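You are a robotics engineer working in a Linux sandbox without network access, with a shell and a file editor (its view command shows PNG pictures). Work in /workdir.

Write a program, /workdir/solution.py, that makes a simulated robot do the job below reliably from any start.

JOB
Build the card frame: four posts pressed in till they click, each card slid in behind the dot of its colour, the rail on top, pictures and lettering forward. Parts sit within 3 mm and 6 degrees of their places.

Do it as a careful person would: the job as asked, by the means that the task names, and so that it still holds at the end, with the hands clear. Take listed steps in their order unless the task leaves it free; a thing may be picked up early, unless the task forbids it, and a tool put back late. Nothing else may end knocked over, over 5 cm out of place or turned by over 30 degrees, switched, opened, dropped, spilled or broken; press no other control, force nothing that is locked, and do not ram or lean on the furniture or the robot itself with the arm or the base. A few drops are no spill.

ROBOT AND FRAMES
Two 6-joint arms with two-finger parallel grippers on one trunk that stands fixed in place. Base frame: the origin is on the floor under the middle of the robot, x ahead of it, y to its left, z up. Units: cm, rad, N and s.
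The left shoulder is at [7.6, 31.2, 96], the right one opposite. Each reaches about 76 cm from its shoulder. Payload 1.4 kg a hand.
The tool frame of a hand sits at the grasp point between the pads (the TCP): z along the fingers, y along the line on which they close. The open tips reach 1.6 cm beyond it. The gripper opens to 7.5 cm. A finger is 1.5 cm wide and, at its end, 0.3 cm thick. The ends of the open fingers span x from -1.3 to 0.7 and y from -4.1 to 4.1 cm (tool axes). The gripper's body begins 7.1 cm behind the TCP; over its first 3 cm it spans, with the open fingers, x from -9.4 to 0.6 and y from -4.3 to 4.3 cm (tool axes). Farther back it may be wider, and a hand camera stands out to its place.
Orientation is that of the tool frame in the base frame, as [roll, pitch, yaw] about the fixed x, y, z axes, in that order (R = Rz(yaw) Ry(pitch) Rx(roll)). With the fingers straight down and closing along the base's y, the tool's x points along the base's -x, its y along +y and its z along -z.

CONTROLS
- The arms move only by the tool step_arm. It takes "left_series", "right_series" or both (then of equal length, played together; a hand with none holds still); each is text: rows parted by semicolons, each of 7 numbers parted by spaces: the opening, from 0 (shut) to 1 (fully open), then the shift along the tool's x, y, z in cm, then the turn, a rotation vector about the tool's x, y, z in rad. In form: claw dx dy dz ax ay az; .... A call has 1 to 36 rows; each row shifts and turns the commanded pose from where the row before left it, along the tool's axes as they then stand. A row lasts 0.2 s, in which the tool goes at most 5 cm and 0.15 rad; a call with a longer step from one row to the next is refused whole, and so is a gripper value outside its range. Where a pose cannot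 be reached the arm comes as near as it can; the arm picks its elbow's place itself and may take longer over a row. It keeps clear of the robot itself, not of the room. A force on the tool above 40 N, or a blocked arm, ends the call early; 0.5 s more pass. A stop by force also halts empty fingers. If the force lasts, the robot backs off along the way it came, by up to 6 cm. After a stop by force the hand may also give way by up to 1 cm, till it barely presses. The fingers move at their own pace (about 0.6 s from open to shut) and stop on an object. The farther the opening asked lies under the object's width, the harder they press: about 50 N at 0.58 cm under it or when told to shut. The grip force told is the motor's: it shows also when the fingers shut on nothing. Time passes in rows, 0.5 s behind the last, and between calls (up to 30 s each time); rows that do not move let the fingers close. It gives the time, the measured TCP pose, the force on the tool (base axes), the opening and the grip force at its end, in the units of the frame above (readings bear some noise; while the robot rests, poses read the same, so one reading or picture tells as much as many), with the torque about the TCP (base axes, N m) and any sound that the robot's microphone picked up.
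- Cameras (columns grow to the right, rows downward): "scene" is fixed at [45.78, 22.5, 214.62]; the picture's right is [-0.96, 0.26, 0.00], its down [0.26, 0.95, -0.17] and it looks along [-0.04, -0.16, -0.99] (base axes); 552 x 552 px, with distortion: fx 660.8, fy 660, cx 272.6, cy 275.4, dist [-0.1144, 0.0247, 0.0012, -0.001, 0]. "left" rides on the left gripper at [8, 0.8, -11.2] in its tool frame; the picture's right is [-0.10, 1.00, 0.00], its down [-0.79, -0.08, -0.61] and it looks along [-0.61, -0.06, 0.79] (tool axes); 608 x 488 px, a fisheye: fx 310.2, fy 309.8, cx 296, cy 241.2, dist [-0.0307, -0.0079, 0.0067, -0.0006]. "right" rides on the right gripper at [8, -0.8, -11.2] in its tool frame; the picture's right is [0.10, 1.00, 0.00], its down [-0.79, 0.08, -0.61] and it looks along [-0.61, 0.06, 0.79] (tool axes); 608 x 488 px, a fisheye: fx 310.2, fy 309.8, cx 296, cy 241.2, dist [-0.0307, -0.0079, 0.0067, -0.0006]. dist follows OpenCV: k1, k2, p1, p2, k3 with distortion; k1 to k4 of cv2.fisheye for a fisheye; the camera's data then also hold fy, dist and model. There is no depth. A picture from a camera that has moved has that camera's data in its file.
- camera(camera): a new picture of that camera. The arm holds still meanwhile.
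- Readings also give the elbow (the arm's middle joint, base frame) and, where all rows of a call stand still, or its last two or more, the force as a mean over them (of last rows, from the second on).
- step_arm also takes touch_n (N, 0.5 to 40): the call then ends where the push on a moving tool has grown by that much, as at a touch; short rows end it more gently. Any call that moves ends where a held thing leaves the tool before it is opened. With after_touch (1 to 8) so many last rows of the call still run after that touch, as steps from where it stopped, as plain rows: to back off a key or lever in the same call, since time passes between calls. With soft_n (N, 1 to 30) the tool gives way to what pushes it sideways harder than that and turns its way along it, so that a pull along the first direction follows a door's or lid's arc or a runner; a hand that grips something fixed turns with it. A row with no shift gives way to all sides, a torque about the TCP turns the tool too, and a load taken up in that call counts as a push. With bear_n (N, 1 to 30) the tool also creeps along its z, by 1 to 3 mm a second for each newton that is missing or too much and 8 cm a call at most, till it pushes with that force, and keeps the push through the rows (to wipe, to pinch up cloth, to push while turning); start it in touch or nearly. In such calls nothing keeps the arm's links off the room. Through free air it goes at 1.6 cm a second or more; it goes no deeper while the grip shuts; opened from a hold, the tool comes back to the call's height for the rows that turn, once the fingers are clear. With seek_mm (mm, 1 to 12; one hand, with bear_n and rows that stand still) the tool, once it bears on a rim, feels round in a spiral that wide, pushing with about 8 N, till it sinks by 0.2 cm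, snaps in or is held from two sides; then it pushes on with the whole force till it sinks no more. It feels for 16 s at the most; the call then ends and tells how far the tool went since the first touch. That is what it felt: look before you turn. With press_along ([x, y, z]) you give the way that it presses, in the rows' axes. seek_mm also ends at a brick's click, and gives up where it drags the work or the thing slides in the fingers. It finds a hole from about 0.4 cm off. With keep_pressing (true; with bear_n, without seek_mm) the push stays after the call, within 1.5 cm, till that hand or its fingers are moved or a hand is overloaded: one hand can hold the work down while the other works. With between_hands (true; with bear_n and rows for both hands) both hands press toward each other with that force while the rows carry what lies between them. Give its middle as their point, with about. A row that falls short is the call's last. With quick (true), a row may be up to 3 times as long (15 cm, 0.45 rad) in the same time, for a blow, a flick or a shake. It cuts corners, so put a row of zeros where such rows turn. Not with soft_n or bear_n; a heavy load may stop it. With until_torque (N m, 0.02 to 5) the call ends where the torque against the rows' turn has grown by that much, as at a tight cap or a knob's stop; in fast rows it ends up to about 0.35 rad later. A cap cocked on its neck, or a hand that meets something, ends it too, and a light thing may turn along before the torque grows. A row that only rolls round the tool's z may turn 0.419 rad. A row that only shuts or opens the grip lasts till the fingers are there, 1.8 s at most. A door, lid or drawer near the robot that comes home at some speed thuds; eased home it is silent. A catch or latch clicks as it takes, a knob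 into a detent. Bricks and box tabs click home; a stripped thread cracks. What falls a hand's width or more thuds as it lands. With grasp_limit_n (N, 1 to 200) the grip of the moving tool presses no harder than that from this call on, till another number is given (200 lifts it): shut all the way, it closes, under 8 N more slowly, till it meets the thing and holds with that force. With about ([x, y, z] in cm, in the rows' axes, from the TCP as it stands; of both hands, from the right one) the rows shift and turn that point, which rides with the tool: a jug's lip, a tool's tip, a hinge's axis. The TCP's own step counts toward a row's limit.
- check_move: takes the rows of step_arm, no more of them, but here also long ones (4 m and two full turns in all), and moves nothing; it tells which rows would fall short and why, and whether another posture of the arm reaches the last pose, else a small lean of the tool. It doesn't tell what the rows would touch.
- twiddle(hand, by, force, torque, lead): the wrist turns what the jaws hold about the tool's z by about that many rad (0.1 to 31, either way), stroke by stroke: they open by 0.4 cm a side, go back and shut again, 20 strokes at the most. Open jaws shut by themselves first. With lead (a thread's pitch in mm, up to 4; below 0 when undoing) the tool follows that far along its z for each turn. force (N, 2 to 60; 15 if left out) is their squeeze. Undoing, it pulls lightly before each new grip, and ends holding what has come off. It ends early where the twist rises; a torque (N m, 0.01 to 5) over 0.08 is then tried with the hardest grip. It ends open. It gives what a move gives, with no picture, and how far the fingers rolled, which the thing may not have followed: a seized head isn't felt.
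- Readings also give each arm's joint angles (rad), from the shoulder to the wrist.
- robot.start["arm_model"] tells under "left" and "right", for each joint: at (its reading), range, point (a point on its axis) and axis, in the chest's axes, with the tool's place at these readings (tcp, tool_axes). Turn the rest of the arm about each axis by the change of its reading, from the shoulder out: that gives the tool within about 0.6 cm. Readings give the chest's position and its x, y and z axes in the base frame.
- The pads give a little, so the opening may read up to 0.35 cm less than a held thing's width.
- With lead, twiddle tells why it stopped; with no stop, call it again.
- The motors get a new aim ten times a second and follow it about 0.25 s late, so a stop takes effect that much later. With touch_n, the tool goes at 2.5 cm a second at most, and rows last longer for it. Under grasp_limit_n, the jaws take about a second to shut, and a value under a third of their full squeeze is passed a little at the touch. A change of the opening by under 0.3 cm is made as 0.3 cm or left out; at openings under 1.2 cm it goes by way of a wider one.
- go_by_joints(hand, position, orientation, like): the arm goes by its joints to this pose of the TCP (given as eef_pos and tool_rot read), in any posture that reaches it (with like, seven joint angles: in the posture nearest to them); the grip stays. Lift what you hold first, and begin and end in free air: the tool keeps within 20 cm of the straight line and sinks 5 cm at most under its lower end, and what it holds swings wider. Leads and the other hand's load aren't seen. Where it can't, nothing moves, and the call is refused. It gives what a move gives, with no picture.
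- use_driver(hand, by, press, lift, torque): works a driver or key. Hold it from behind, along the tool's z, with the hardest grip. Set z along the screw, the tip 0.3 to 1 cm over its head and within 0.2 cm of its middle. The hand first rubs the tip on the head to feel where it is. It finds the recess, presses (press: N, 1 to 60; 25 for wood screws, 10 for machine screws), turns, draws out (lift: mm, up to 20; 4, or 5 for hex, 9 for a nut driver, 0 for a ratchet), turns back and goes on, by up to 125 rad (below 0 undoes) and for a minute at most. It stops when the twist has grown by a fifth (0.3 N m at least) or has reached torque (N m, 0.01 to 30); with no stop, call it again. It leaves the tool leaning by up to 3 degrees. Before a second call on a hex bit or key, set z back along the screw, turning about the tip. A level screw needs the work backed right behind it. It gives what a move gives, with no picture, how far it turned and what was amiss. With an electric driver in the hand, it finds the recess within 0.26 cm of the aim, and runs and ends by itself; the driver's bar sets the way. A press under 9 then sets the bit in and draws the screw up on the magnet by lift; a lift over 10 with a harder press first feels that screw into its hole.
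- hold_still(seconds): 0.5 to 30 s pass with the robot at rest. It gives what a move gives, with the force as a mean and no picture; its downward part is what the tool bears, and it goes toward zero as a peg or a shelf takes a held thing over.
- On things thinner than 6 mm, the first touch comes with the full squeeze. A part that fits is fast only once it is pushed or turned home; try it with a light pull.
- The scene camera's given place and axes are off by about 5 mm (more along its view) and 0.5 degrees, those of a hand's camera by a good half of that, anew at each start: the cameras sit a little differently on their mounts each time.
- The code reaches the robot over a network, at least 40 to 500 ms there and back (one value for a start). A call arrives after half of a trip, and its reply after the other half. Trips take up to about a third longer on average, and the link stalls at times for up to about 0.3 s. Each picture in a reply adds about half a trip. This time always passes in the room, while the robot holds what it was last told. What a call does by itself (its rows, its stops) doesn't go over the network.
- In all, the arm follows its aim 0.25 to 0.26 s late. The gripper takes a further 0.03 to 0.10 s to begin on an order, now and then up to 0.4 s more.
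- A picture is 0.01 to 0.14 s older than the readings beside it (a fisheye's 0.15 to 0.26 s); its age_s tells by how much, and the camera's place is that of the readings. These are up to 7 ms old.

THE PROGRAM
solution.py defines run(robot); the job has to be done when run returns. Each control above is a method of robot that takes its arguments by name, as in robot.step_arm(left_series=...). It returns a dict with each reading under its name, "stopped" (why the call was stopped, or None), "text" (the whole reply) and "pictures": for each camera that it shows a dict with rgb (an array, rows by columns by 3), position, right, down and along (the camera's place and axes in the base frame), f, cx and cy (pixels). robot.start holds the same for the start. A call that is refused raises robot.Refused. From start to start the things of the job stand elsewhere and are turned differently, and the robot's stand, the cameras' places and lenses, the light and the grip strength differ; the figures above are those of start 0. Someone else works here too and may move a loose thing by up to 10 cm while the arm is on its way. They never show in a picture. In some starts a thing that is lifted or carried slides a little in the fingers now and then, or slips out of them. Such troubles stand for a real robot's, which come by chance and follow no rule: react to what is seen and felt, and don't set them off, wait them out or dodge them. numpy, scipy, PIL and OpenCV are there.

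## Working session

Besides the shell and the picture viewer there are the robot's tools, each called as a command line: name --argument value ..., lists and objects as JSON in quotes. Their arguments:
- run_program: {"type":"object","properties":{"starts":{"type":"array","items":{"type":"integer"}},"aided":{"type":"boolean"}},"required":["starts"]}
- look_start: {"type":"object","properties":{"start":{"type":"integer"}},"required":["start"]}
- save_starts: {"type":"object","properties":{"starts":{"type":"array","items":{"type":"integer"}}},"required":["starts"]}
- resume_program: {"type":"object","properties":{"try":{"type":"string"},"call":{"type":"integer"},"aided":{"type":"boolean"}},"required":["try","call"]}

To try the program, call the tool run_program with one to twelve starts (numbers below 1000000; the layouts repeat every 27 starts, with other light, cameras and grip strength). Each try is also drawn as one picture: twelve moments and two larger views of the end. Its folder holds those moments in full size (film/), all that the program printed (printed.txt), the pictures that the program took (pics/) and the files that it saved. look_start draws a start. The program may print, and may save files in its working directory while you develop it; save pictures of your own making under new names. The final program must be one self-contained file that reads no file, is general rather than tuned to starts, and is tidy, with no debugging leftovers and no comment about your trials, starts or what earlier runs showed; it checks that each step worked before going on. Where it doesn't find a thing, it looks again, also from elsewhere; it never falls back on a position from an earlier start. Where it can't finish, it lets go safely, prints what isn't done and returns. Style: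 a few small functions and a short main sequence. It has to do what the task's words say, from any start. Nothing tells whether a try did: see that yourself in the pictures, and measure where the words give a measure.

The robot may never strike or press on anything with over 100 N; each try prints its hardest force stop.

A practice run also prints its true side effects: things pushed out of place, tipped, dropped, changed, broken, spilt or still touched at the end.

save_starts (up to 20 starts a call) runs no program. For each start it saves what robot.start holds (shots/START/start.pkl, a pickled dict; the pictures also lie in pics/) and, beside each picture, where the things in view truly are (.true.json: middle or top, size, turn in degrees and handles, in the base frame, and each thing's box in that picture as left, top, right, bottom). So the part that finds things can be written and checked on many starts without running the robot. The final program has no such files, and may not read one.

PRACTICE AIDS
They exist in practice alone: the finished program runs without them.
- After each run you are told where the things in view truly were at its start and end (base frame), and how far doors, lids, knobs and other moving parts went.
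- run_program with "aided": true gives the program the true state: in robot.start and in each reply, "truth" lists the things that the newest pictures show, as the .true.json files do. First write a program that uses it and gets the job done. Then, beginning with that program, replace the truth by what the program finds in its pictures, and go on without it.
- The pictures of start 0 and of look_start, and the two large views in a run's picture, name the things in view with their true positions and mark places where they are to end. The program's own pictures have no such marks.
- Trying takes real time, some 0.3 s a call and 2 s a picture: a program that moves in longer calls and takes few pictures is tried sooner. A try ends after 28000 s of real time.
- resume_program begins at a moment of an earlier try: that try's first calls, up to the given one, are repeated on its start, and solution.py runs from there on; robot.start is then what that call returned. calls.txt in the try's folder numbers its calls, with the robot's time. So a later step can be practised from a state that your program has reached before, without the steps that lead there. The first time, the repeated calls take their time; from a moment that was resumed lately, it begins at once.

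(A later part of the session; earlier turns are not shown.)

View /workdir/v/a.png

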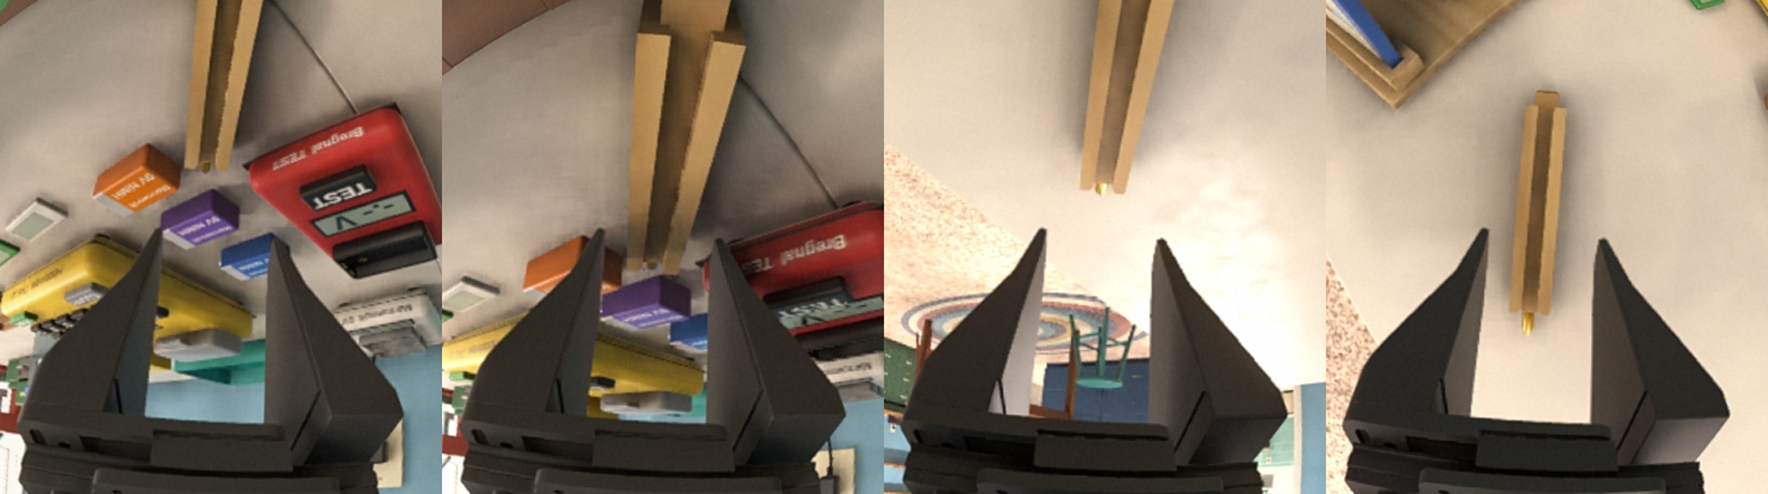

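```bash
cd /workdir && wc -l geo.py mod.py see.py find.py kin.py arm.py plan.py job.py hook.py && cat geo.py mod.py see.py
```

```text
  141 geo.py
   86 mod.py
  178 see.py
  125 find.py
   43 kin.py
  150 arm.py
  170 plan.py
  641 job.py
   59 hook.py
 1593 total
import collections
import itertools

import cv2
import numpy as np
from scipy.spatial import ConvexHull
from scipy.spatial.transform import Rotation

def log(*a): print(*a, file=open('log.txt', 'a'), flush=True)  # DEV
np.set_printoptions(precision=2, suppress=True, linewidth=200)  # DEV
# ---------------------------------------------------------------- poses (cm, degrees)


def pose(at=(0, 0, 0), turn=(0, 0, 0)):
    """A 4x4 pose from a position and a rotation vector; many of them from arrays of these."""
    at, turn = np.broadcast_arrays(at, np.radians(turn))
    m = np.zeros(at.shape[:-1] + (4, 4))
    m[..., :3, :3] = Rotation.from_rotvec(turn.reshape(-1, 3).copy()).as_matrix().reshape(at.shape + (3,))
    m[..., :3, 3], m[..., 3, 3] = at, 1
    return m


def vector(m):
    """Position and rotation vector of a pose, in one array."""
    return np.r_[m[:3, 3], Rotation.from_matrix(m[:3, :3]).as_rotvec(degrees=True)]


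def moved(m, points):
    """The points as one pose, or each of many poses, places them."""
    shift = m[:3, 3] if m.ndim == 2 else m[..., None, :3, 3]
    return np.asarray(points, float) @ np.swapaxes(m[..., :3, :3], -1, -2) + shift


def twist(a, b):
    """The shift and turn, in the base frame's axes, that lead from pose a to pose b."""
    return np.r_[b[:3, 3] - a[:3, 3], vector(b @ inverse(a))[3:]]


def twisted(m, t):
    out = pose(turn=t[3:]) @ m
    out[..., :3, 3] = m[..., :3, 3] + t[:3]
    return out


def alike(a, b):
    """Whether two poses differ by less than about half a centimetre and ten degrees."""
    return norm(twist(a, b) / np.repeat((0.5, 10), 3)) < 1


def raised(m, height):
    return pose(np.multiply.outer(height, (0, 0, 1))) @ m


def unit(v):
    return v / (norm(v)[..., None] + 1e-12)


def norm(v):
    return np.linalg.norm(v, axis=-1)


def dot(a, b):
    return (a * b).sum(-1)


def product(*axes):
    return np.array(list(itertools.product(*axes)), float)


inverse = np.linalg.inv

# ---------------------------------------------------------------- shapes

DARK, WOOD, RED, GREEN, BLUE, BRASS, PAINT, GREY, HOLE, ANY = range(10)


class Solid:
    """A convex piece: its face planes, and points on its edges with the normals of the faces that meet there."""

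    def __init__(self, corners, stuff, edged=True, rounding=0.0):
        self.corners, self.stuff, self.rounding = np.array(corners, float), stuff, rounding
        self.planes = np.unique(ConvexHull(self.corners).equations.round(5) + 0.0, axis=0)
        on = abs(self.corners @ self.planes[:, :3].T + self.planes[:, 3]) < 1e-3
        edges = []
        for i, j in itertools.combinations(range(len(self.planes)) if edged else (), 2):
            ends = self.corners[on[:, i] & on[:, j]]
            if len(ends) == 2:
                count = int(7 * norm(ends[1] - ends[0]) ** 0.6)
                edges += [[p, self.planes[i, :3], self.planes[j, :3]] for p in np.linspace(*ends, count + 2)[1:-1]]
        self.edges = np.array(edges).reshape(-1, 3, 3)


def box(x, y, z, stuff, **options):
    return Solid(product(*[s if np.ndim(s) else (-s, s) for s in (x, y, z)]), stuff, **options)


class Mark:
    """A flat mark that faces up: points on its rim, each with the face's normal and the way out of the mark."""

    def __init__(self, at, size, stuff):
        self.at, self.stuff, self.rounding = np.array(at, float), stuff, 0.0
        if np.ndim(size):
            ways = [(np.array(w), np.array(w)[[1, 0, 2]]) for w in ((1, 0, 0), (-1, 0, 0), (0, 1, 0), (0, -1, 0))]
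            rim = [((out + s * along) * (*size, 0), out) for out, along in ways for s in (-0.5, 0, 0.5)]
        else:
            ways = [np.array([np.cos(a), np.sin(a), 0]) for a in np.arange(20) * np.pi / 10]
            rim = [(size * out, out) for out in ways]
        self.edges = np.array([[self.at + p, (0, 0, 1), out] for p, out in rim], float)


class Thing:
    """A rigid thing in a tree of things. `slack` tells how far its pose may be off, along and about its own axes."""

    def __init__(self, name, parent, local, slack, solids=(), marks=(), lies=((0, 0, 0),)):
        self.name, self.parent, self.local = name, parent, local
        self.slack, self.solids, self.marks = slack, list(solids), list(marks)
        self.lies, self.seats = pose(turn=lies), []     # how it can lie on the table, and what it may drop into
        corners = np.vstack([s.corners for s in solids] or [np.zeros(3)])
        self.low, self.high = corners.min(0), corners.max(0)
        self.middle, self.half = (self.low + self.high) / 2, (self.high - self.low) / 2

    @property
    def world(self):
        return self.local if self.parent is None else self.parent.world @ self.local

    @world.setter
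    def world(self, m):
        self.local = m if self.parent is None else inverse(self.parent.world) @ m

    def line(self):
        """This thing and all that carry it."""
        return [self] + (self.parent.line() if self.parent else [])

    def skin(self):
        """Points all over the box that holds the thing."""
        grid = product(*[np.linspace(a, b, int((b - a) / 1.6) + 2) for a, b in zip(self.low, self.high)])
        return grid[((grid == self.low) | (grid == self.high)).any(1)]

    def distance(self, points):
        """At least how far these points lie outside that box."""
        return (abs(moved(inverse(self.world), points) - self.middle) - self.half).max(-1)
from geo import *

TABLE = 75.0
PITCH = 8.4
SOCKETS, BAYS = PITCH * np.array([-1.5, -0.5, 0.5, 1.5]), PITCH * np.array([-1, 0, 1])
POST_SEATS = [(x, y, 2.2) for y in (-5, 5) for x in (-2.8, 2.8)]
CARD_SEATS = [(1.2, -6, 1.0), (-1.2, 0, 1.0), (1.2, 6, 1.0)]
DECK, POST_HEIGHT, TENON, PIN, CARD_HEIGHT = 2.2, 10.4, 1.1, 1.2, 10.2

NOWHERE = pose((0, 0, 1000))
FIXED = (0, 0, 0, 0, 0, 0)
SEATED = (0.02, 0.02, 0.02, 0.3, 0.3, 0.5)
HALF_TURN = pose(turn=(0, 0, 180))


def make_base():
    marks = [Mark((x, -2.2, DECK + 0.03), 0.8, PAINT) for x in BAYS] + [Mark((x, 0, DECK), (0.43, 0.62), HOLE) for x in SOCKETS]
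    return Thing("base", None, NOWHERE, FIXED, [box(15, 3.5, (0, DECK), DARK, rounding=0.17)], marks)


def make_rail():
    marks = [Mark((x, 0, 1.7), 0.3, HOLE) for x in SOCKETS]
    solids = [box(15, 1.2, (0, 1.7), DARK, rounding=0.05)]
    return Thing("rail", None, NOWHERE, FIXED, solids, marks, [(0, 0, 0), (90, 0, 0)])


def make_post(holder, seat):
    section = [(0.42, 0), (1, 0), (1, POST_HEIGHT), (0.68, POST_HEIGHT), (0.42, POST_HEIGHT - 0.8)]
    cheeks = [Solid([(x, side * y, z) for x in (-0.85, 0.85) for y, z in section], WOOD) for side in (-1, 1)]
    pin = box(0.25, 0.25, (POST_HEIGHT, POST_HEIGHT + PIN), BRASS, edged=False)
    rest = [box(0.4, 0.42, (0, POST_HEIGHT), WOOD, edged=False), box(0.35, 0.45, (-TENON, 0), WOOD, edged=False), pin]
    return Thing("post", holder, pose(seat), SEATED, cheeks + rest, lies=[(-90, 0, 0), (0, 90, 0)])


def make_card(holder, seat):
    solids = [box(3.7, 0.35, (0, CARD_HEIGHT), PAINT, rounding=0.06)]
    return Thing("card", holder, pose(seat), SEATED, solids, lies=[(90, 0, 0)])


def make_holder(name, plate, seats, collar):
    """A plate (half length, half width, height) with a collar of that measure round each seat."""
    collars = [box((x - collar[0], x + collar[0]), (y - collar[1], y + collar[1]), (plate[2], collar[2]), WOOD)
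               for x, y, _ in seats]
    return Thing(name, None, NOWHERE, FIXED, [box(*plate[:2], (0, plate[2]), WOOD, rounding=0.1)] + collars)


def make_finger(hand, side):
    tip = [(x, y, 1.6) for x in (0.65, -0.35) for y in (0, 0.3)]
    knee = [(x, y, -1.1) for x in (0.65, -2.8) for y in (0, 0.75)]
    root = [(x, y, -6.2) for x in (0.65, -8) for y in (0.45, 3)]
    return Thing("finger", hand, np.eye(4), FIXED, [Solid(np.array(tip + knee) * (1, side, 1), GREY),
                                                    Solid(np.array(knee + root) * (1, side, 1), GREY, edged=False)])


def make_hand():
    body = [box((-9.4, 0.7), 4.3, (-8, -6.2), GREY, edged=False), box((-9.4, 1), 5.5, (-14, -8), GREY, edged=False)]
    return Thing("hand", None, np.eye(4), (0.6, 0.6, 0.6, 2, 2, 2), body)


def make_trunk():
    """The plate that carries the arms, and their shoulders."""
    spans = [((-10, 17.5), 44, (70, 88)), ((0, 12.5), (23, 37), (70, 100.5)), ((0, 12.5), (-37, -23), (70, 100.5))]
    return [Thing("trunk", None, np.eye(4), FIXED, [box(*span, GREY, edged=False)]) for span in spans]


def on_table(thing, shift=0.2, turn=0.7):
    """The slack of a thing that may have slid on the table by that much."""
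    upward = abs(thing.world[2, :3]) > 0.7
    return np.r_[~upward * shift, upward * turn]


def in_grip(load, shift, turn):
    """The slack of a load that may have slid between the pads by that much."""
    across = abs(load.local[1, :3]) > 0.7
    return np.r_[np.where(across, 0.04, shift), np.where(across, turn, 0.3)]


def lowered(thing, m):
    """These poses, shifted up or down till the thing touches the table."""
    return raised(m, TABLE - moved(m, thing.skin())[..., 2].min(-1))


def resting(thing, m):
    """The pose nearest to this one in which the thing lies flat on the table."""
    up = m[:3, :3] @ np.round(m[2, :3] / 1.4)
    return lowered(thing, twisted(m, np.r_[0, 0, 0, np.degrees(np.cross(up, (0, 0, 1)))]))
from mod import *

# ---------------------------------------------------------------- pictures

HUES = {DARK: (-35, 13, 0.1), WOOD: (-62, 12, 0.1), RED: (-5, 14, 0.3), GREEN: (-138, 28, 0.15),
        BLUE: (120, 28, 0.15), BRASS: (-70, 14, 0.4)}    # hue, its spread, least saturation


def camera_pose(picture):
    m = pose(picture["position"])
    m[:3, :3] = Rotation.from_matrix(np.array([picture[k] for k in ("right", "down", "along")]).T).as_matrix()
    return m


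class View:
    """A picture, with the thing that stands for its camera, and with its colours divided by those of `white`."""

    def __init__(self, picture, camera, white=1):
        self.data, self.camera, self.f, self.screens = picture, camera, picture["f"], []
        self.rgb = np.asarray(picture["rgb"])[:, :, :3].astype(np.float32) / np.float32(white)

    def table_colour(self):
        spots = moved(inverse(self.camera.world), np.mgrid[30:56, -60:60, TABLE:TABLE + 1].reshape(3, -1).T)
        seen = self.read(spots[None, self.shows(spots)])[0] if self.shows(spots).sum() > 100 else self.rgb.reshape(-1, 3)
        seen = seen[seen.max(1) <= max(250, np.median(seen.max(1)))]
        return np.median(seen[seen[:, 2] >= np.percentile(seen[:, 2], 60)], axis=0)

    def pixels(self, points):
        x, y, z = np.moveaxis(points, -1, 0)
        k = self.data["dist"]
        if self.data["model"] == "fisheye":
            r = np.hypot(x, y) + 1e-9
            t = np.minimum(np.arctan2(r, z), 1.3)
            s = t * np.polyval([k[3], k[2], k[1], k[0], 1], t * t) / r
            u, v = x * s, y * s
        else:
            x, y = x / z, y / z
            r2 = np.minimum(x * x + y * y, 1)
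            s = np.polyval([k[4], k[1], k[0], 1], r2)
            u = x * s + 2 * k[2] * x * y + k[3] * (r2 + 2 * x * x)
            v = y * s + 2 * k[3] * x * y + k[2] * (r2 + 2 * y * y)
        return np.stack([self.f * u + self.data["cx"], self.data["fy"] * v + self.data["cy"]], -1)

    def shows(self, points):
        uv = self.pixels(points)
        inside = (uv > 5).all(-1) & (uv < np.array(self.rgb.shape[1::-1]) - 6).all(-1)
        return inside & (unit(points)[..., 2] > 0.55)

    def read(self, points):
        """The colours at a grid of points (rows x columns x 3, in the camera's frame)."""
        return cv2.remap(self.rgb, self.pixels(points).astype(np.float32), None, cv2.INTER_CUBIC,
                         borderMode=cv2.BORDER_REPLICATE)


def likeness(colours):
    """How well each colour fits each kind of stuff, from 0 to 1; the stuff is the last axis."""
    r, g, b = np.moveaxis(np.log(np.maximum(colours, 0) + 0.03), -1, 0)
    hue, saturation = np.degrees(np.arctan2(b - g, r - g)), np.hypot(b - g, r - g)
    out = [np.exp(-0.5 * (((hue - h + 180) % 360 - 180) / spread) ** 2) * np.clip(saturation / least - 0.7, 0, 1)
           for h, spread, least in HUES.values()]
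    grey = np.clip(-2 * g - 0.8, 0, 1) * np.clip(2 - 5 * saturation, 0, 1)
    return np.stack(out + [np.max(out[RED:BLUE + 1], 0), grey, np.clip(-2 * g - 1.6, 0, 1), 0 * g], -1)


def cast(solids, rays):
    """Distance to, and index of, the first of these (solid, pose) that each ray from the origin meets."""
    depth, first = np.full(len(rays), np.inf), np.full(len(rays), -1)
    for i, (solid, m) in enumerate(solids):
        normals = solid.planes[:, :3] @ m[:3, :3].T
        slope = normals @ rays.T + 1e-12
        t = (normals @ m[:3, 3] - solid.planes[:, 3])[:, None] / slope
        near = np.where(slope < 0, t, 0).max(0)
        hit = (near < np.where(slope > 0, t, np.inf).min(0)) & (near < depth)
        depth[hit], first[hit] = near[hit], i
    return depth, first


class Outline:
    """The edges of the things as a view should show them, and where it does show edges like them."""

    def __init__(self, view, things, reach, only=None):
        eye = inverse(view.camera.world)
        rows, solids = [np.zeros((0, 13))], list(view.screens)
        for n, thing in enumerate(things):
            m = eye @ thing.world
            solids += [(s, m) for s in thing.solids]
            for piece in thing.solids + thing.marks if only is None or only in thing.line() else ():
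                p, a, b = moved(m, piece.edges[:, 0]), *np.moveaxis(piece.edges[:, 1:] @ m[:3, :3].T, 1, 0)
                ray, along, mark = unit(p), unit(np.cross(a, b)), isinstance(piece, Mark)
                keep = dot(a, ray) < -0.3 if mark else np.minimum(dot(a, ray), dot(b, ray)) < 0
                out = unit(np.cross(along, ray))
                out *= np.sign(dot(out, b if mark else a + b))[:, None]
                keep &= abs(dot(along, ray)) < 0.97
                inset = piece.rounding * np.maximum(dot(a + b, out) - 1, 0)
                sharp = 2 * mark + (dot(a, b) < 0.5) * (not mark)
                rows.append(np.c_[p, out, piece.edges[:, 0], np.tile([n, piece.stuff], (len(p), 1)), sharp, inset][keep])
        rows = np.vstack(rows)
        rows = rows[view.shows(rows[:, :3])]
        rows = rows[cast(solids, unit(rows[:, :3]))[0] > norm(rows[:, :3]) - 0.08]
        ray, out, far, stuff = unit(rows[:, :3]), rows[:, 3:6], norm(rows[:, :3]), rows[:, 10].astype(int)
        stuffs = np.array([s.stuff for s, _ in solids] + [ANY])
        inner = stuffs[cast(solids, unit(ray - 2 / view.f * out))[1]]
        beyond, outer = cast(solids, unit(ray + 2 / view.f * out))
        outer, mark = stuffs[outer], rows[:, 11] == 2
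        keep = (beyond > far - 0.7) & (mark | (inner == stuff)) & ((outer != stuff) | (rows[:, 11] == 1))
        self.point, self.out, self.local = (rows[:, :3] - out * rows[:, 12:])[keep], out[keep], rows[keep, 6:9]
        self.thing, self.stuff, self.behind = rows[keep, 9].astype(int), stuff[keep], outer[keep]
        self.things, self.view, self.counts = things, view, np.where(self.stuff == self.behind, 0.1, 1)
        self.offset, self.weight = self.search(reach) if keep.any() else np.zeros((2, 0, 3))

    def search(self, reach):
        """For each edge point the three likeliest edges across it: their offsets (pixels) and weights."""
        s = np.arange(-reach - 2.5, reach + 2.6, 0.5)
        ray, n = unit(self.point), np.arange(len(self.point))[:, None]
        across = ray[:, None] + s[:, None] * self.out[:, None] / self.view.f
        colours = sum(self.view.read(across + k * np.cross(ray, self.out)[:, None] / self.view.f) for k in (-1, 0, 1)) / 3
        slope = norm(colours[:, 4:] - colours[:, :-4])[:, 2:-2]
        before, at, after = slope[:, :-2], slope[:, 1:-1], slope[:, 2:]
        inside, outside = colours[:, 1:-9], colours[:, 9:-1]
        contrast = np.clip(at / (norm(inside) + norm(outside) + 0.2) * 16 - 0.2, 0, 1)
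        weight = contrast * ((at > before) & (at >= after))
        best = np.argsort(-weight, axis=1)[:, :min(8, reach)]
        before, at, after, weight = before[n, best], at[n, best], after[n, best], weight[n, best]
        own, other = likeness(inside[n, best]), likeness(outside[n, best])
        stuff, behind, k = self.stuff[:, None], self.behind[:, None], np.arange(best.shape[1])
        fits = np.where(behind == ANY, 1 - 0.9 * other[n, k, stuff], 0.2 + 0.8 * np.sqrt(other[n, k, behind]))
        weight = weight * (0.03 + np.sqrt(own[n, k, stuff])) * np.where(behind == stuff, 0.4, 1) * fits
        offset = s[5:-5][best] + 0.25 * (after - before) / np.maximum(2 * at - before - after, 1e-9)
        best = np.argsort(-weight, axis=1)[:, :3]
        return offset[n, best], weight[n, best]

    def slopes(self, node):
        """How many pixels each edge point moves across its edge as the node shifts or turns."""
        m = inverse(self.view.camera.world) @ node.world
        out = self.out * (self.view.f / norm(self.point))[:, None]
        share = np.array([node in t.line() for t in self.things], float)[self.thing] - (node in self.view.camera.line())
        return share[:, None] * np.c_[out @ m[:3, :3], np.radians(np.cross(self.point - m[:3, 3], out) @ m[:3, :3])]

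    def found(self):
        """For each edge point, from 0 to 1, whether the picture shows its edge right there."""
        return (np.minimum(2.5 * self.weight, 1) * np.exp(-self.offset ** 2 / 3)).max(1, initial=0)

    def agreement(self, *things):
        """Which share of these things' edges the picture bears out, silhouettes counting most, and of how many."""
        counts = self.counts * np.isin(self.thing, [self.things.index(t) for t in things])
        share = counts * norm(self.point) ** -1.5
        return self.found() @ share / (share.sum() + 1e-9), counts.sum()


def solve(slopes, offset, weight, prior, start, blurs):
    """Move from start to the parameters (in units of their slack) that best lay the edges on the picture's."""
    x = start
    for blur in blurs:
        pull = weight * np.exp(-0.5 * ((offset - (slopes @ x)[:, None]) / blur) ** 2)
        total = pull.sum(1) + 0.15
        pull = pull / total[:, None] / (4 * blur ** 2)
        x = np.linalg.solve(slopes.T @ (slopes * pull.sum(1)[:, None]) + np.eye(len(x)),
                            slopes.T @ (pull * offset).sum(1) - prior)
    return np.log(total).sum() / 4 - 0.5 * ((x + prior) ** 2).sum(), x


def fit(views, things, free, reaches, starts=1, only=None):
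    """Adjust the poses of the free things, each within its slack, till the model's edges lie on the pictures'."""
    first, slack = [t.local for t in free], np.concatenate([t.slack for t in free])
    chance = np.random.default_rng(0)
    for reach in reaches:
        lines = [Outline(view, things, reach, only) for view in views]
        slopes = np.vstack([np.hstack([o.slopes(t) for t in free]) for o in lines]) * slack
        offset, weight = np.vstack([o.offset for o in lines]), np.vstack([o.weight for o in lines])
        prior = np.concatenate([vector(inverse(m) @ t.local) for m, t in zip(first, free)])
        prior = np.divide(prior, slack, out=0 * prior, where=slack > 0)
        finest = max(reach / 10, 0.6)
        tries = [(0 * prior, np.geomspace(blur, finest, 10)) for blur in (reach / 2, finest)]
        tries += [(chance.normal(size=len(prior)), np.geomspace(reach / 4, finest, 8)) for _ in range(starts - 1)]
        x = max((solve(slopes, offset, weight, prior, *t) for t in tries), key=lambda result: result[0])[1]
        for thing, step in zip(free, (x * slack).reshape(-1, 6)):
            thing.local = thing.local @ pose(step[:3], step[3:])
        starts = 1
```

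```bash
cd /workdir && cat find.py
```

```text
from see import *

# ---------------------------------------------------------------- finding things

CELL = 0.25
GRID = np.moveaxis(np.mgrid[18:76:CELL, -72:72:CELL], 0, -1)


def family(thing, things):
    return [t for t in things if thing in t.line()]


def from_above(view, height):
    """The view's colours on a level plane over the table, as a map; black where it does not show."""
    points = moved(inverse(view.camera.world), np.dstack([GRID, np.full(GRID.shape[:2], TABLE + height)]))
    return view.read(points) * view.shows(points)[..., None]


def blobs(view, half, height, stuff):
    """Where rectangles of this stuff and half size lie at that height: the four likeliest poses on the table."""
    colours = from_above(view, height)
    share = likeness(colours)[..., stuff] * np.clip(4 - 4 * colours[..., 1] / (0.7 if stuff == DARK else 1.3), 0, 1)
    span = int((norm(half) + 1) / CELL)
    cells, scores = np.moveaxis(np.mgrid[-span:span + 1, -span:span + 1], 0, -1) * CELL, []
    for yaw in range(0, 180, 4):
        outside = (abs(cells @ pose(turn=(0, 0, yaw))[:2, :2]) - half).max(-1)
        inner, ring = outside < 0, (outside > 0.25) & (outside < 1.25)
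        scores.append(cv2.filter2D(np.sqrt(share), -1, inner / inner.sum() - ring / ring.sum()))
    score, yaws, found = np.max(scores, 0), 4 * np.argmax(scores, 0), []
    for _ in range(4):
        best = np.unravel_index(score.argmax(), score.shape)
        found.append(pose((*GRID[best], TABLE), (0, 0, yaws[best])))
        score[norm(GRID - GRID[best]) < 4] = -1
    return found


def agreement(views, things, thing):
    """How well the views bear out a thing and what it carries, from 0 to 1; less where little of them shows."""
    shares, counts = np.transpose([Outline(v, things, 3, thing).agreement(*family(thing, things)) for v in views])
    weights = np.minimum(counts / 50, 1)
    return shares @ weights / max(weights.sum(), 1)


def support(lines, thing, slack):
    """How well outlines bear out a thing's place, by the edges that would tell a move like the slack; 1 if none."""
    telling = np.concatenate([np.minimum(norm(o.slopes(thing) * slack), 30) * o.counts for o in lines])
    return (np.concatenate([o.found() for o in lines]) @ telling + 30) / (telling.sum() + 30)


def one_off(views, things, thing):
    """Holes repeat along the base and the rail: the shift by one hole that suits the views much better, if any."""
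    here, steps, scores = thing.local, (0, -PITCH, PITCH) if thing.half[0] > PITCH else (0,), []
    for step in steps:
        thing.local = here @ pose((step, 0, 0))
        lines = [Outline(view, things, 3, thing) for view in views]
        scores.append(sum((o.found() - 0.45) @ o.counts for o in lines) - 35 * bool(step))
    thing.local = here
    if np.argmax(scores): log("STRAY alias", thing.name, np.array(scores))  # DEV
    return steps[np.argmax(scores)]


def guesses(view, thing):
    """Where the view suggests that a thing lies on the table, in any way that it can."""
    for lie in thing.lies:
        lie = lowered(thing, lie @ pose(-thing.middle))
        top, half = moved(lie, thing.solids[0].corners)[:, 2].max() - TABLE, abs(lie[:2, :3]) @ thing.half
        for spot in blobs(view, half, top, thing.solids[0].stuff):
            yield from (raised(spot @ turn @ lie, -TABLE) for turn in (np.eye(4), HALF_TURN))


def find(views, thing, things):
    """Search the views for a thing, in its seats and on the table; if it is there, put its model there."""
    results, heading = [(0.68, thing.parent, thing.local)], thing.world[:3, 0]
    others = [t for t in things if thing not in t.line()]
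    for parent, local in thing.seats + [(None, m) for view in views for m in guesses(view, thing)]:
        thing.parent, thing.local = parent, local
        thing.slack = (0.1, 0.1, 0.6, 2, 2, 1) if parent else on_table(thing, 0.5, 2)
        fit(views, things, [thing], (6, 3), starts=4, only=thing)
        if parent or all(t.distance(moved(thing.world, thing.middle)) > 0 for t in others):
            score = agreement(views, things, thing) + 0.02 * thing.world[:3, 0] @ heading
            results.append((score + 0.15 * bool(parent), parent, thing.local))
    log("find", thing.name, np.array([r[0] for r in results]))  # DEV
    best = int(np.argmax([result[0] for result in results]))
    _, thing.parent, thing.local = results[best]
    thing.slack = SEATED if thing.parent else on_table(thing)
    return best > 0


def hold(views, things, load):
    """How well the views bear out a load's pose, by those of its edges that would tell a slide."""
    lines = [Outline(view, things, 3, load) for view in views]
    telling = np.concatenate([np.minimum(norm(o.slopes(load) * in_grip(load, 1, 8)), 8) * o.counts for o in lines])
    return np.concatenate([o.found() for o in lines]) @ telling / (telling.sum() + 20)


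def search_grip(views, things, load):
    """Try whether the load has slid in the fingers: straight down, and if that does not fit, turned as well."""
    held, down = load.local, unit(-load.parent.world[2, :3] * (1, 0, 1))
    results = [(hold(views, things, load) + 0.08, held)]
    for turn in (0, -12, 12, -26, 26):
        for drop in (0, 0.9, 1.8, 2.7, 3.6):
            load.local, load.slack = pose(drop * down, (0, turn, 0)) @ held, in_grip(load, 0.7, 6)
            fit(views, things, [load], (14, 6, 3), starts=3, only=load)
            results.append((hold(views, things, load), load.local))
        score, load.local = max(results, key=lambda result: result[0])
        if score > 0.6:
            break
    load.slack = in_grip(load, 0.3, 3)
    log("hold %.2f %.2f %d" % (results[0][0] - 0.08, score, len(results)), *(["SLID", vector(load.local @ inverse(held))] if load.local is not held else []))  # DEV
    return load.local is not held


def colours(view, things, thing, xs, ys, zs):
    """The colours at those points of a grid on the thing which the view shows unhidden."""
    eye = inverse(view.camera.world)
    points = moved(eye @ thing.world, product(xs, ys, zs))
    depth = cast(view.screens + [(s, eye @ t.world) for t in things for s in t.solids], unit(points))[0]
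    return list(view.read(points[None])[0][view.shows(points) & (depth > norm(points) - 0.1)])


def bare_table(view):
    """A map of where the view shows nothing but table."""
    top = from_above(view, 0)
    bare = (top.max(-1) < 1.25 * top.min(-1)) & (top[..., 1] > 0.5)
    return cv2.blur(bare.astype(np.float32), (13, 13)) > 0.9
```

```bash
cd /workdir && cat kin.py arm.py plan.py
```

```text
from geo import *

# ---------------------------------------------------------------- kinematics

LINKS = [((0, 0, 0), 2), ((2, 0, 0), 1), ((0, 0, 26.4), 1), ((24.5, 0, 6), 1), ((0, 0, -7.4), 0), ((0, 0, 0), 2)]
FLANGE = pose((-4.4, 0, -16.63), (0, 180, 0))
LOWEST, HIGHEST = np.array([-100, -88, -66, -178, -88, -118]), np.array([100, 118, 85, -2, 88, 118])
STIFFNESS = np.array([140, 140, 140, 17.5, 17.5, 17.5])     # N cm per degree
FRICTION = np.array([0.22, 0.8, 0.5, 0.35, 0.3, 0.25])      # degrees by which a joint trails its order


def forward(shoulder, q):
    """The tool's pose and the Jacobian for one or many sets of six joint angles."""
    m, points, axes = pose(shoulder), [], []
    for (offset, axis), angle in zip(LINKS, np.moveaxis(q, -1, 0)):
        m = m @ pose(offset, np.multiply.outer(angle, np.eye(3)[axis]))
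        points.append(m[..., :3, 3])
        axes.append(m[..., :3, axis])
    m = m @ FLANGE
    return m, np.moveaxis(np.concatenate([np.radians(np.cross(axes, m[..., :3, 3] - points)), axes], -1), 0, -1)


def joints(shoulder, m):
    """Joint angles for one or many tool poses, and the room left to the arm's limits (about degrees)."""
    x, y, z, at = np.moveaxis(m[..., :3, :], -1, 0)
    wrist = at - 4.4 * x - 16.63 * z - shoulder
    radial = unit(wrist * (1, 1, 0))
    across = np.cross((0, 0, 1), radial)
    pitch = np.arctan2(-dot(z, radial), -z[..., 2])
    r, h = dot(wrist, radial) - 2 + 7.4 * np.sin(pitch), wrist[..., 2] + 7.4 * np.cos(pitch)
    span, upper, lower = np.hypot(r, h), 26.4, np.hypot(24.5, 6)
    q2 = np.arctan2(r, h) - np.arccos(np.clip((upper ** 2 + span ** 2 - lower ** 2) / (2 * upper * span), -1, 1))
    q3 = np.arccos(np.clip((span ** 2 - upper ** 2 - lower ** 2) / (2 * upper * lower), -1, 1)) - np.arctan2(24.5, 6)
    q = np.degrees(np.stack([np.arctan2(wrist[..., 1], wrist[..., 0]), q2, q3, pitch - q2 - q3,
                             np.arcsin(np.clip(dot(z, across), -1, 1)),
                             np.arctan2(-dot(x, across), dot(y, across))], -1))
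    room = np.minimum(np.delete(q - LOWEST, 2, -1).min(-1), (HIGHEST - q).min(-1))
    return q, np.minimum(room, 4 * (upper + lower - span))


def tool(at, yaw=0, tilt=0):
    """Fingers down, turned by yaw, then tilted; a positive tilt lowers the camera's side."""
    return pose(at, (0, 0, yaw)) @ pose(turn=(0, 180 - tilt, 0))
from kin import *
from see import *

# ---------------------------------------------------------------- arms


class Setback(Exception):
    """A step did not go as planned."""


def covariance(a, b):
    """How alike the readings' errors are in two sets of sightings (their ages, joint angles and Jacobians)."""
    apart = ((a[1][:, None] - b[1]) ** 2).sum(-1)[:, None, :, None]
    near, recent = np.exp(-apart / 5000), np.exp(-abs(a[0][:, None] - b[0])[:, None, :, None] / 2 - apart / 500)
    in_joints = np.einsum("aik,bjk->aibj", a[2], b[2]) * (2 + 0.3 * near + 0.04 * recent)
    in_room = np.diag([0.5, 0.5, 0.1, 0.1, 0.1, 0.2])[:, None] * (1 + 0.1 * near + 0.02 * recent)
    return (in_joints + in_room).reshape(6 * len(a[0]), -1)


class Arm:
    """One arm. Its `hand` is where the tool truly is: the readings, corrected by what its camera has shown."""

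    def __init__(self, robot, side):
        self.robot, self.side, self.outward = robot, side, 1 if side == "left" else -1
        self.shoulder = np.add(robot.start["chest position"], (6, 30 * self.outward, 0))
        self.hand, self.load, self.clicked, self.sightings = make_hand(), None, False, []
        self.fingers = [make_finger(self.hand, side) for side in (-1, 1)]
        self.note(robot.start)
        self.order, self.opening, self.sag, self.bias = self.q.copy(), self.width, np.zeros(6), np.zeros(6)
        picture = robot.start["pictures"][side]
        self.camera = Thing("camera", self.hand, inverse(self.hand.world) @ camera_pose(picture), (0.3,) * 6)
        self.white = View(picture, self.camera).table_colour()
        fit([View(picture, self.camera, self.white)], [self.hand] + self.fingers, [self.camera], (12, 4, 3))

    def note(self, reply):
        m = pose(reply[self.side + "_eef_pos"])
        m[:3, :3] = Rotation.from_euler("xyz", reply[self.side + "_tool_rot"]).as_matrix()
        self.q, self.width = joints(self.shoulder, m)[0], reply[self.side + "_grip_width"]
        self.clicked |= "snap" in reply["text"]
        self.force = np.array(reply[self.side + "_ft_force"])  # DEV
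        extra = [l for l in reply["text"].splitlines() if not l.startswith(("time_s", "left_", "right_", "chest", "left joints", "right joints"))]  # DEV
        self.time = reply["time_s"]  # DEV
        if extra and self.sightings: log("TEXT", extra)  # DEV
        self.hand.world = twisted(m, self.error(self.q))
        for finger, side in zip(self.fingers, (-1, 1)):
            finger.local = pose((0, side * self.width / 2, 0))

    def view(self):
        return View(self.robot.camera(camera=self.side)["pictures"][self.side], self.camera, self.white)

    def screens(self):
        """The hand's own solids, placed in its camera's frame."""
        return [(s, inverse(self.camera.world) @ t.world) for t in [self.hand] + self.fingers for s in t.solids]

    def error(self, q):
        """How far the tool truly lies from where it is read, regressed on the sightings."""
        if not self.sightings:
            return np.zeros(6)
        return covariance((np.zeros(1), q[None], forward(self.shoulder, q[None])[1]), self.known) @ self.weights

    def learn(self):
        """Take the hand's present pose, as fitted to a picture, for a sighting."""
        self.sightings = [(self.q, twist(forward(self.shoulder, self.q)[0], self.hand.world))] + self.sightings[:50]
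        qs, errors = map(np.array, zip(*self.sightings))
        self.known, self.bias = (np.arange(len(qs)), qs, forward(self.shoulder, qs)[1]), errors.mean(0)
        self.weights = np.linalg.solve(covariance(self.known, self.known) + 1e-5 * np.eye(errors.size), errors.ravel())

    def room(self, poses):
        """How far the arm stays from its limits (about degrees) with the tool truly at these poses."""
        return joints(self.shoulder, twisted(poses, -self.bias))[1]

    def aim(self, goal):
        """The joint readings at which the tool will truly be at the goal."""
        q = joints(self.shoulder, goal)[0]
        for _ in range(3):
            q = joints(self.shoulder, twisted(goal, -self.error(q)))[0]
        return q

    def drive(self, orders, speed=4.0, **options):
        """Run through these joint orders, at most `speed` cm a row."""
        path = [self.order]
        for order in np.clip(orders, LOWEST, HIGHEST):
            steps = forward(self.shoulder, np.linspace(path[-1], order, 4))[1] @ (order - path[-1])
            size = (norm(steps.reshape(-1, 2, 3)) / (speed, min(7, 3 * speed))).max()
            path += list(np.linspace(path[-1], order, int(size) + 2)[1:])
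        poses = forward(self.shoulder, np.array(path))[0]
        steps = [vector(m) for m in inverse(poses[:-1]) @ poses[1:]]
        rows = [" ".join(f"{v:.5f}" for v in (min(self.opening / 7.5, 1), *s[:3], *np.radians(s[3:]))) for s in steps]
        for i in range(0, len(rows), 36):
            reply = self.robot.step_arm(**{self.side + "_series": ";".join(rows[i:i + 36])}, **options)
            self.note(reply)
            if reply["stopped"] or "out of reach" in reply["text"]:
                self.order = self.q.copy()
                raise Setback(f"the {self.side} arm was stopped ({reply['stopped'] or 'out of reach'})")
        self.order = path[-1]
        if self.slipped():
            raise Setback(f"the {self.load.name} has slipped out of the fingers")

    def slipped(self):
        return self.load is not None and self.width < abs(self.load.local[1, :3]) @ self.load.half

    def follow(self, qs, speed, **options):
        """Lead the joints through these readings, ordering them ahead by their sag and friction."""
        lag, orders = self.order - self.q - self.sag, []
        for a, b in zip([self.q] + qs, qs):
            lag = np.clip(lag + 4 * (b - a), -FRICTION, FRICTION)
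            orders.append(b + self.sag + lag)
        self.drive(orders, speed, **options)

    def move(self, goal, speed=2.0, lift=0.0, **options):
        """Go to the goal in a straight line, pulling up with the force `lift`."""
        start, way = self.hand.world, twist(self.hand.world, goal)
        count = int(norm(way[:3]) / 1.5 + norm(way[3:]) / 10) + 1
        qs = [self.aim(twisted(start, way * s)) for s in np.linspace(0, 1, count + 1)[1:]]
        self.follow([q + self.lead(q, lift) for q in qs], speed, **options)

    def hover(self, goal, gain):
        """Back off and come down to the goal, so that each joint trails its order alike every time; learn the rest."""
        q = self.aim(goal)
        down = self.aim(raised(goal, -1)) - q
        lag = np.where(abs(down) > 0.1, np.sign(down), 1) * FRICTION
        order, back = q + self.sag + lag, 3.3 * lag + 0.5 * down
        self.drive([order - s * back for s in (1, 1, 0.75, 0.5, 0.25, 0.1, 0)])
        self.sag += gain * np.clip(q - self.q, -1.5, 1.5)

    def align(self, goal, within):
        """Hover till the hand is right over the goal."""
        for _ in range(5):
            log("miss", twist(goal, self.hand.world))  # DEV
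            if norm(twist(goal, self.hand.world)[:3] * (1, 1, 0.5)) < within:
                return
            self.hover(goal, 0.9)
        raise Setback(f"the {self.side} hand does not get to its goal")

    def sink(self, depth):
        """Go on down from a hover."""
        self.drive([self.order + self.aim(raised(self.hand.world, -depth)) - self.q], 0.3)

    def grip(self, width):
        self.opening = width
        self.drive([self.order] * 2)

    def lead(self, q, force, point=(0, 0, 0)):
        """How far the soft joints have to be ordered beyond q for this upward force at a point of the tool."""
        m, jacobian = forward(self.shoulder, q)
        return np.r_[0, 0, np.degrees(force), np.cross(m[:3, :3] @ point, (0, 0, force))] @ jacobian / STIFFNESS

    def press(self, q, force):
        """Push the foot of the load down with this force, from the joint angles q."""
        self.drive([q + self.sag + self.lead(q, -force, moved(self.load.local, (0, 0, self.load.low[2])))], 1.0)
from arm import *
from find import *

# ---------------------------------------------------------------- planning

TRUNK = make_trunk()
FINGER = np.array([(x, y, z) for xs, y, z in (((0.65, -0.35), 0.3, 1.6), ((0.65, -1.6), 0.5, 0.2),
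                                              ((0.65, -1.1, -2.9), 0.75, -1.2), ((0.65, -2.5, -5.6), 1.7, -3.5),
                                              ((0.65, -3, -6, -9.4), 2.5, -5.2)) for x in xs])
BODY = np.vstack([product(np.linspace(-9.4, 1, 6), np.linspace(-4.6, 4.6, 6), [-7]),
                  product(np.linspace(-9.4, 1, 5), np.linspace(-5.5, 5.5, 5), (-14, -9)),
                  product(np.linspace(4, 9.5, 4), np.linspace(-2.3, 2.3, 4), (-12.5, -9.5)),
                  product((-8, -1), (-3.5, 3.5), (-22, -18))])
PLAY = 2.3          # by how much the fingers open wider than a part
STAY = np.eye(4)[None]
FEASIBLE = 120      # a way that costs more than this is beyond the arm, or too close to something

# Grips: the tool's poses in a part's frame, their prices, and how far over them the fingers are clear of it; the
# part's width, the heights over its seat at which it has rims to pass, and the forces that push it home.
Grips = collections.namedtuple("Grips", "poses price above width rims forces clicks")
Way = collections.namedtuple("Way", "price arm part goal grasp above grips")


def make_grips(width, top, yaws, spots, rims=(0,), forces=(), clicks=False):
    """Each spot has an offset and a height on the part, a price, and the tilts that the tool may have there."""
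    rows = [(yaw, x, z, price, tilt) for yaw in yaws for x, z, price, tilts in spots for tilt in tilts]
    poses = np.array([pose(turn=(0, 0, yaw)) @ tool((-x, 0, z), 0, tilt) for yaw, x, z, _, tilt in rows])
    prices = np.array([price + min((tilt - 15) ** 2 / 40, abs(tilt - 15) / 2, 25) for *_, price, tilt in rows])
    return Grips(poses, prices, top + 2.3 - poses[:, 2, 3], width, rims, forces, clicks)


QUARTERS = (0, 90, 180, 270)
POST_GRIPS = make_grips(1.7, POST_HEIGHT, QUARTERS, [(0.2, 8, 0, range(-20, 66, 5))], [TENON], (12, 18, 24, 30, 35), True)
FALLEN_GRIPS = make_grips(1.7, POST_HEIGHT, QUARTERS, [(1, 8, 0, range(50, 121, 10)), (-1, 8, 0, range(-120, -49, 10))],
                          [TENON], (4,), True)
HANDLE_GRIPS = make_grips(1.7, POST_HEIGHT, QUARTERS, [(0.2, 4.5, 0, range(20, 61, 10)), (0.2, 8, 15, range(-10, 61, 10))])
CARD_GRIPS = make_grips(0.7, CARD_HEIGHT, (0, 180), [(0.3, 8.2, 0, range(-30, 26, 5)), (0.1, 9.2, 8, range(-45, 31, 5))],
                        [POST_HEIGHT + PIN, POST_HEIGHT], (3, 7))
RAIL_GRIPS = make_grips(2.4, 1.7, (0, 180), [(x, 2.0, x * x / 2, range(-15, 41, 5)) for x in range(-8, 9, 2)], [PIN], (5, 12, 20))


def clearance(poses, points, things):
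    """For each pose, how far these points of it stay from the table, the trunk and the things."""
    at = moved(poses, points)
    return np.min([at[..., 2] - TABLE] + [t.distance(at) for t in things + TRUNK], 0).min(-1)


def fingers(shut, opened):
    """Points on the fingers: on their inner faces when shut, and on their outer faces when opened."""
    one = np.vstack([FINGER * (1, 0, 1) + (0, shut / 2, 0), FINGER + (0, opened / 2, 0)])
    return np.vstack([one, one * (1, -1, 1)])


def outline_of(arm):
    """Points on the hand and its load, in the tool's frame."""
    load = [moved(arm.load.local, arm.load.skin())] if arm.load else []
    return np.vstack([BODY, fingers(*sorted((arm.opening, arm.width)))] + load)


def route(arm, goal, things, edge):
    """Joint angles that lead the hand and its load to the goal: over the things, and a load not past the edge."""
    points, things = outline_of(arm), [t for t in things if t is not arm.load]
    ends, best = np.array([arm.hand.world, goal]), (np.inf, None)
    inward = unit((arm.shoulder - ends[:, :3, 3]) * (1, 1, 0))
    for up, pull in itertools.product((0, 4, 8, 12, 16, 20), (0, 5, 10, 16)):
        rise = np.maximum(ends[:, 2, 3].min() + up - ends[:, 2, 3], 0)[:, None] * (0, 0, 1)
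        for early in (0.0, 0.5, 1.0) if pull and up else (1.0,):
            first, second = pose(early * rise) @ ends, pose(rise + pull * inward) @ ends
            poses = np.array([ends[0], first[0], second[0], second[1], first[1], ends[1]])
            price = up + pull + 20 * max(4 - arm.room(poses[1:-1]).min(), 0)
            price += 3 * max(edge - poses[1:-1, 0, 3].min(), 0) if arm.load else 0
            if price < best[0]:
                qs = joints(arm.shoulder, poses)[0]
                path = np.vstack([np.linspace(a, b, int(abs(b - a).max() / 2.5) + 2) for a, b in zip(qs, qs[1:])])
                path = forward(arm.shoulder, path)[0]
                gaps = clearance(path, points, things)
                wanted = (gaps[[0, -1]] + 0.25 * norm(path[:, None, :3, 3] - ends[:, :3, 3])).min(1) - 0.1
                price += 60 * max((np.minimum(wanted, 2) - gaps).max(), 0)
                best = min(best, (price, poses), key=lambda b: b[0])
    return [arm.aim(b) for a, b in zip(best[1], best[1][1:]) if not np.allclose(a, b)] or [arm.aim(goal)]


def vantage(arm, worker, things):
    """A pose from which this arm, keeping to its own side, sees the other's load and what lies under it."""
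    load, side = moved(worker.load.world, worker.load.skin()[::3]), arm.outward
    targets = np.vstack([load, load * (1, 1, 0) + (0, 0, TABLE + 4)])
    spots = product(range(-24, 1, 6), range(14, 43, 4), (90, 96, 102), (0, 20, 40, 60), (20, 40))
    poses = np.array([tool((*(load.mean(0)[:2] + (x, side * y)), z), -side * yaw, tilt) for x, y, z, yaw, tilt in spots])
    points = np.vstack([BODY, fingers(0, 7.5)])
    apart = (side * moved(poses, points)[..., 1]).min(1) - (side * moved(worker.hand.world, BODY)[:, 1]).max()
    poses = poses[(arm.room(poses) > 10) & (apart > 5) & (clearance(poses, points, things) > 3)]
    seen = moved(inverse(poses @ arm.camera.local), targets)
    free = cast(arm.screens(), unit(seen).reshape(-1, 3))[1].reshape(seen.shape[:2]) < 0
    worth = free * (unit(seen)[..., 2] > 0.7) * (abs(unit(seen)[..., 1]) < 0.6) / norm(seen)
    facing = 0.25 + abs(unit((poses @ arm.camera.local)[:, :3, 3] - load.mean(0)) @ worker.hand.world[:3, 1])
    return poses[(facing * worth[:, :len(load)].sum(1) * worth.sum(1)).argmax()] if len(poses) else None


def strain(arm, stands, grips, lift, things):
    """What it costs the arm to hold a part at each of its stands, and lifted over them, by each grasp.

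    Room for the hand is judged at the first stand, unless `things` is None."""
    poses = stands[:, None] @ grips.poses
    room = np.minimum(arm.room(poses), arm.room(raised(poses, lift)))
    price = 15 * np.maximum(7 - room, 0) + 0.3 * np.maximum(20 - room, 0) + 1000 * (poses[..., 2, 2] > -0.15)
    if things is None:
        return price
    pads = clearance(poses[0], fingers(grips.width, grips.width + PLAY), things)
    return price + 100 * np.maximum(0.9 - np.minimum(clearance(poses[0], BODY, things), pads + 0.7), 0)


def prices(bench, grips, parts, goals, before=STAY, after=STAY, roughly=False):
    """What it costs to bring a part to a goal, by shift, arm, part, goal and grasp.

    `before` holds shifts that the parts may get first, `after` such shifts of the goals.
    If `roughly`, what stands around the shifted places is left out of account."""
    def around(shifts, *gone):
        return None if roughly and shifts is not STAY else [t for t in bench.things if t not in gone]

    lift = np.maximum(grips.above, grips.rims[0] + 1)
    picks = [[strain(a, before @ p.world, grips, lift if p.parent is bench.base else grips.above, around(before, p))
              for p in parts] for a in bench.arms]
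    places = [[strain(a, after @ goal, grips, lift, around(after, *parts)) for goal in goals] for a in bench.arms]
    return np.moveaxis(np.array(picks)[:, :, None] + np.array(places)[:, None] + grips.price, 3, 0)


def cheapest(bench, grips, parts, goals):
    """The best way for one of the parts to one of the goals; after setbacks, more and more likely another."""
    table = prices(bench, grips, parts, goals)[0]
    whim = np.random.default_rng(bench.setbacks).uniform(0, 8 * min(bench.setbacks, 4), table.shape)
    a, p, g, n = np.unravel_index((table + whim).argmin(), table.shape)
    return Way(table[a, p, g, n], bench.arms[a], parts[p], goals[g], grips.poses[n], grips.above[n], grips)


def onward(bench, way, goals):
    """The best way to one of the goals for a part that is in the hand already."""
    held = way.grips._replace(poses=inverse(way.part.local)[None])
    others = [t for t in bench.things if t is not way.part]
    table = [strain(way.arm, goal[None], held, held.rims[0] + 1, others) for goal in goals]
    return way._replace(price=np.min(table), goal=goals[np.argmin(table)])


def least(table):
    """For each shift the price of its best way, levelling off where that is out of the question anyway."""
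    return 300 * np.log1p(table.reshape(len(table), -1).min(1) / 300)


def sliding(thing, steps):
    """The shifts that these steps on the table make: x, y and a turn about the thing's middle."""
    middle = moved(thing.world, thing.middle)
    return pose(middle + steps * (1, 1, 0), steps * (0, 0, 1)) @ pose(-middle)


def footprint(thing):
    points = moved(thing.world, thing.skin())
    return points[points[:, 2] < points[:, 2].min() + 0.3] * (1, 1, 0) + (0, 0, TABLE + 0.1)


def gaps(thing, moves, others):
    """How far the thing stays from the others after each of these moves."""
    points = moved(moves, footprint(thing))
    return np.min([t.distance(points) for t in others] + [np.full(points.shape[:2], 9)], 0).min(1)


def passable(thing, steps, others, nearest):
    """Which of the steps slide the thing past the others, no nearer the robot than told and not further back."""
    xs = moved(sliding(thing, steps), footprint(thing))[..., 0]
    along = [gaps(thing, sliding(thing, s * steps), others) for s in (0.25, 0.5, 0.75, 1)]
    free = np.all([gap >= min(gap[0] + s, 1.5) for gap, s in zip(along, (0, 0.3, 0.6, 1))], 0)
    return free & (xs.min(1) >= nearest) & (xs.max(1) <= xs[0].max() + 0.5) | ~steps.any(1)
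```

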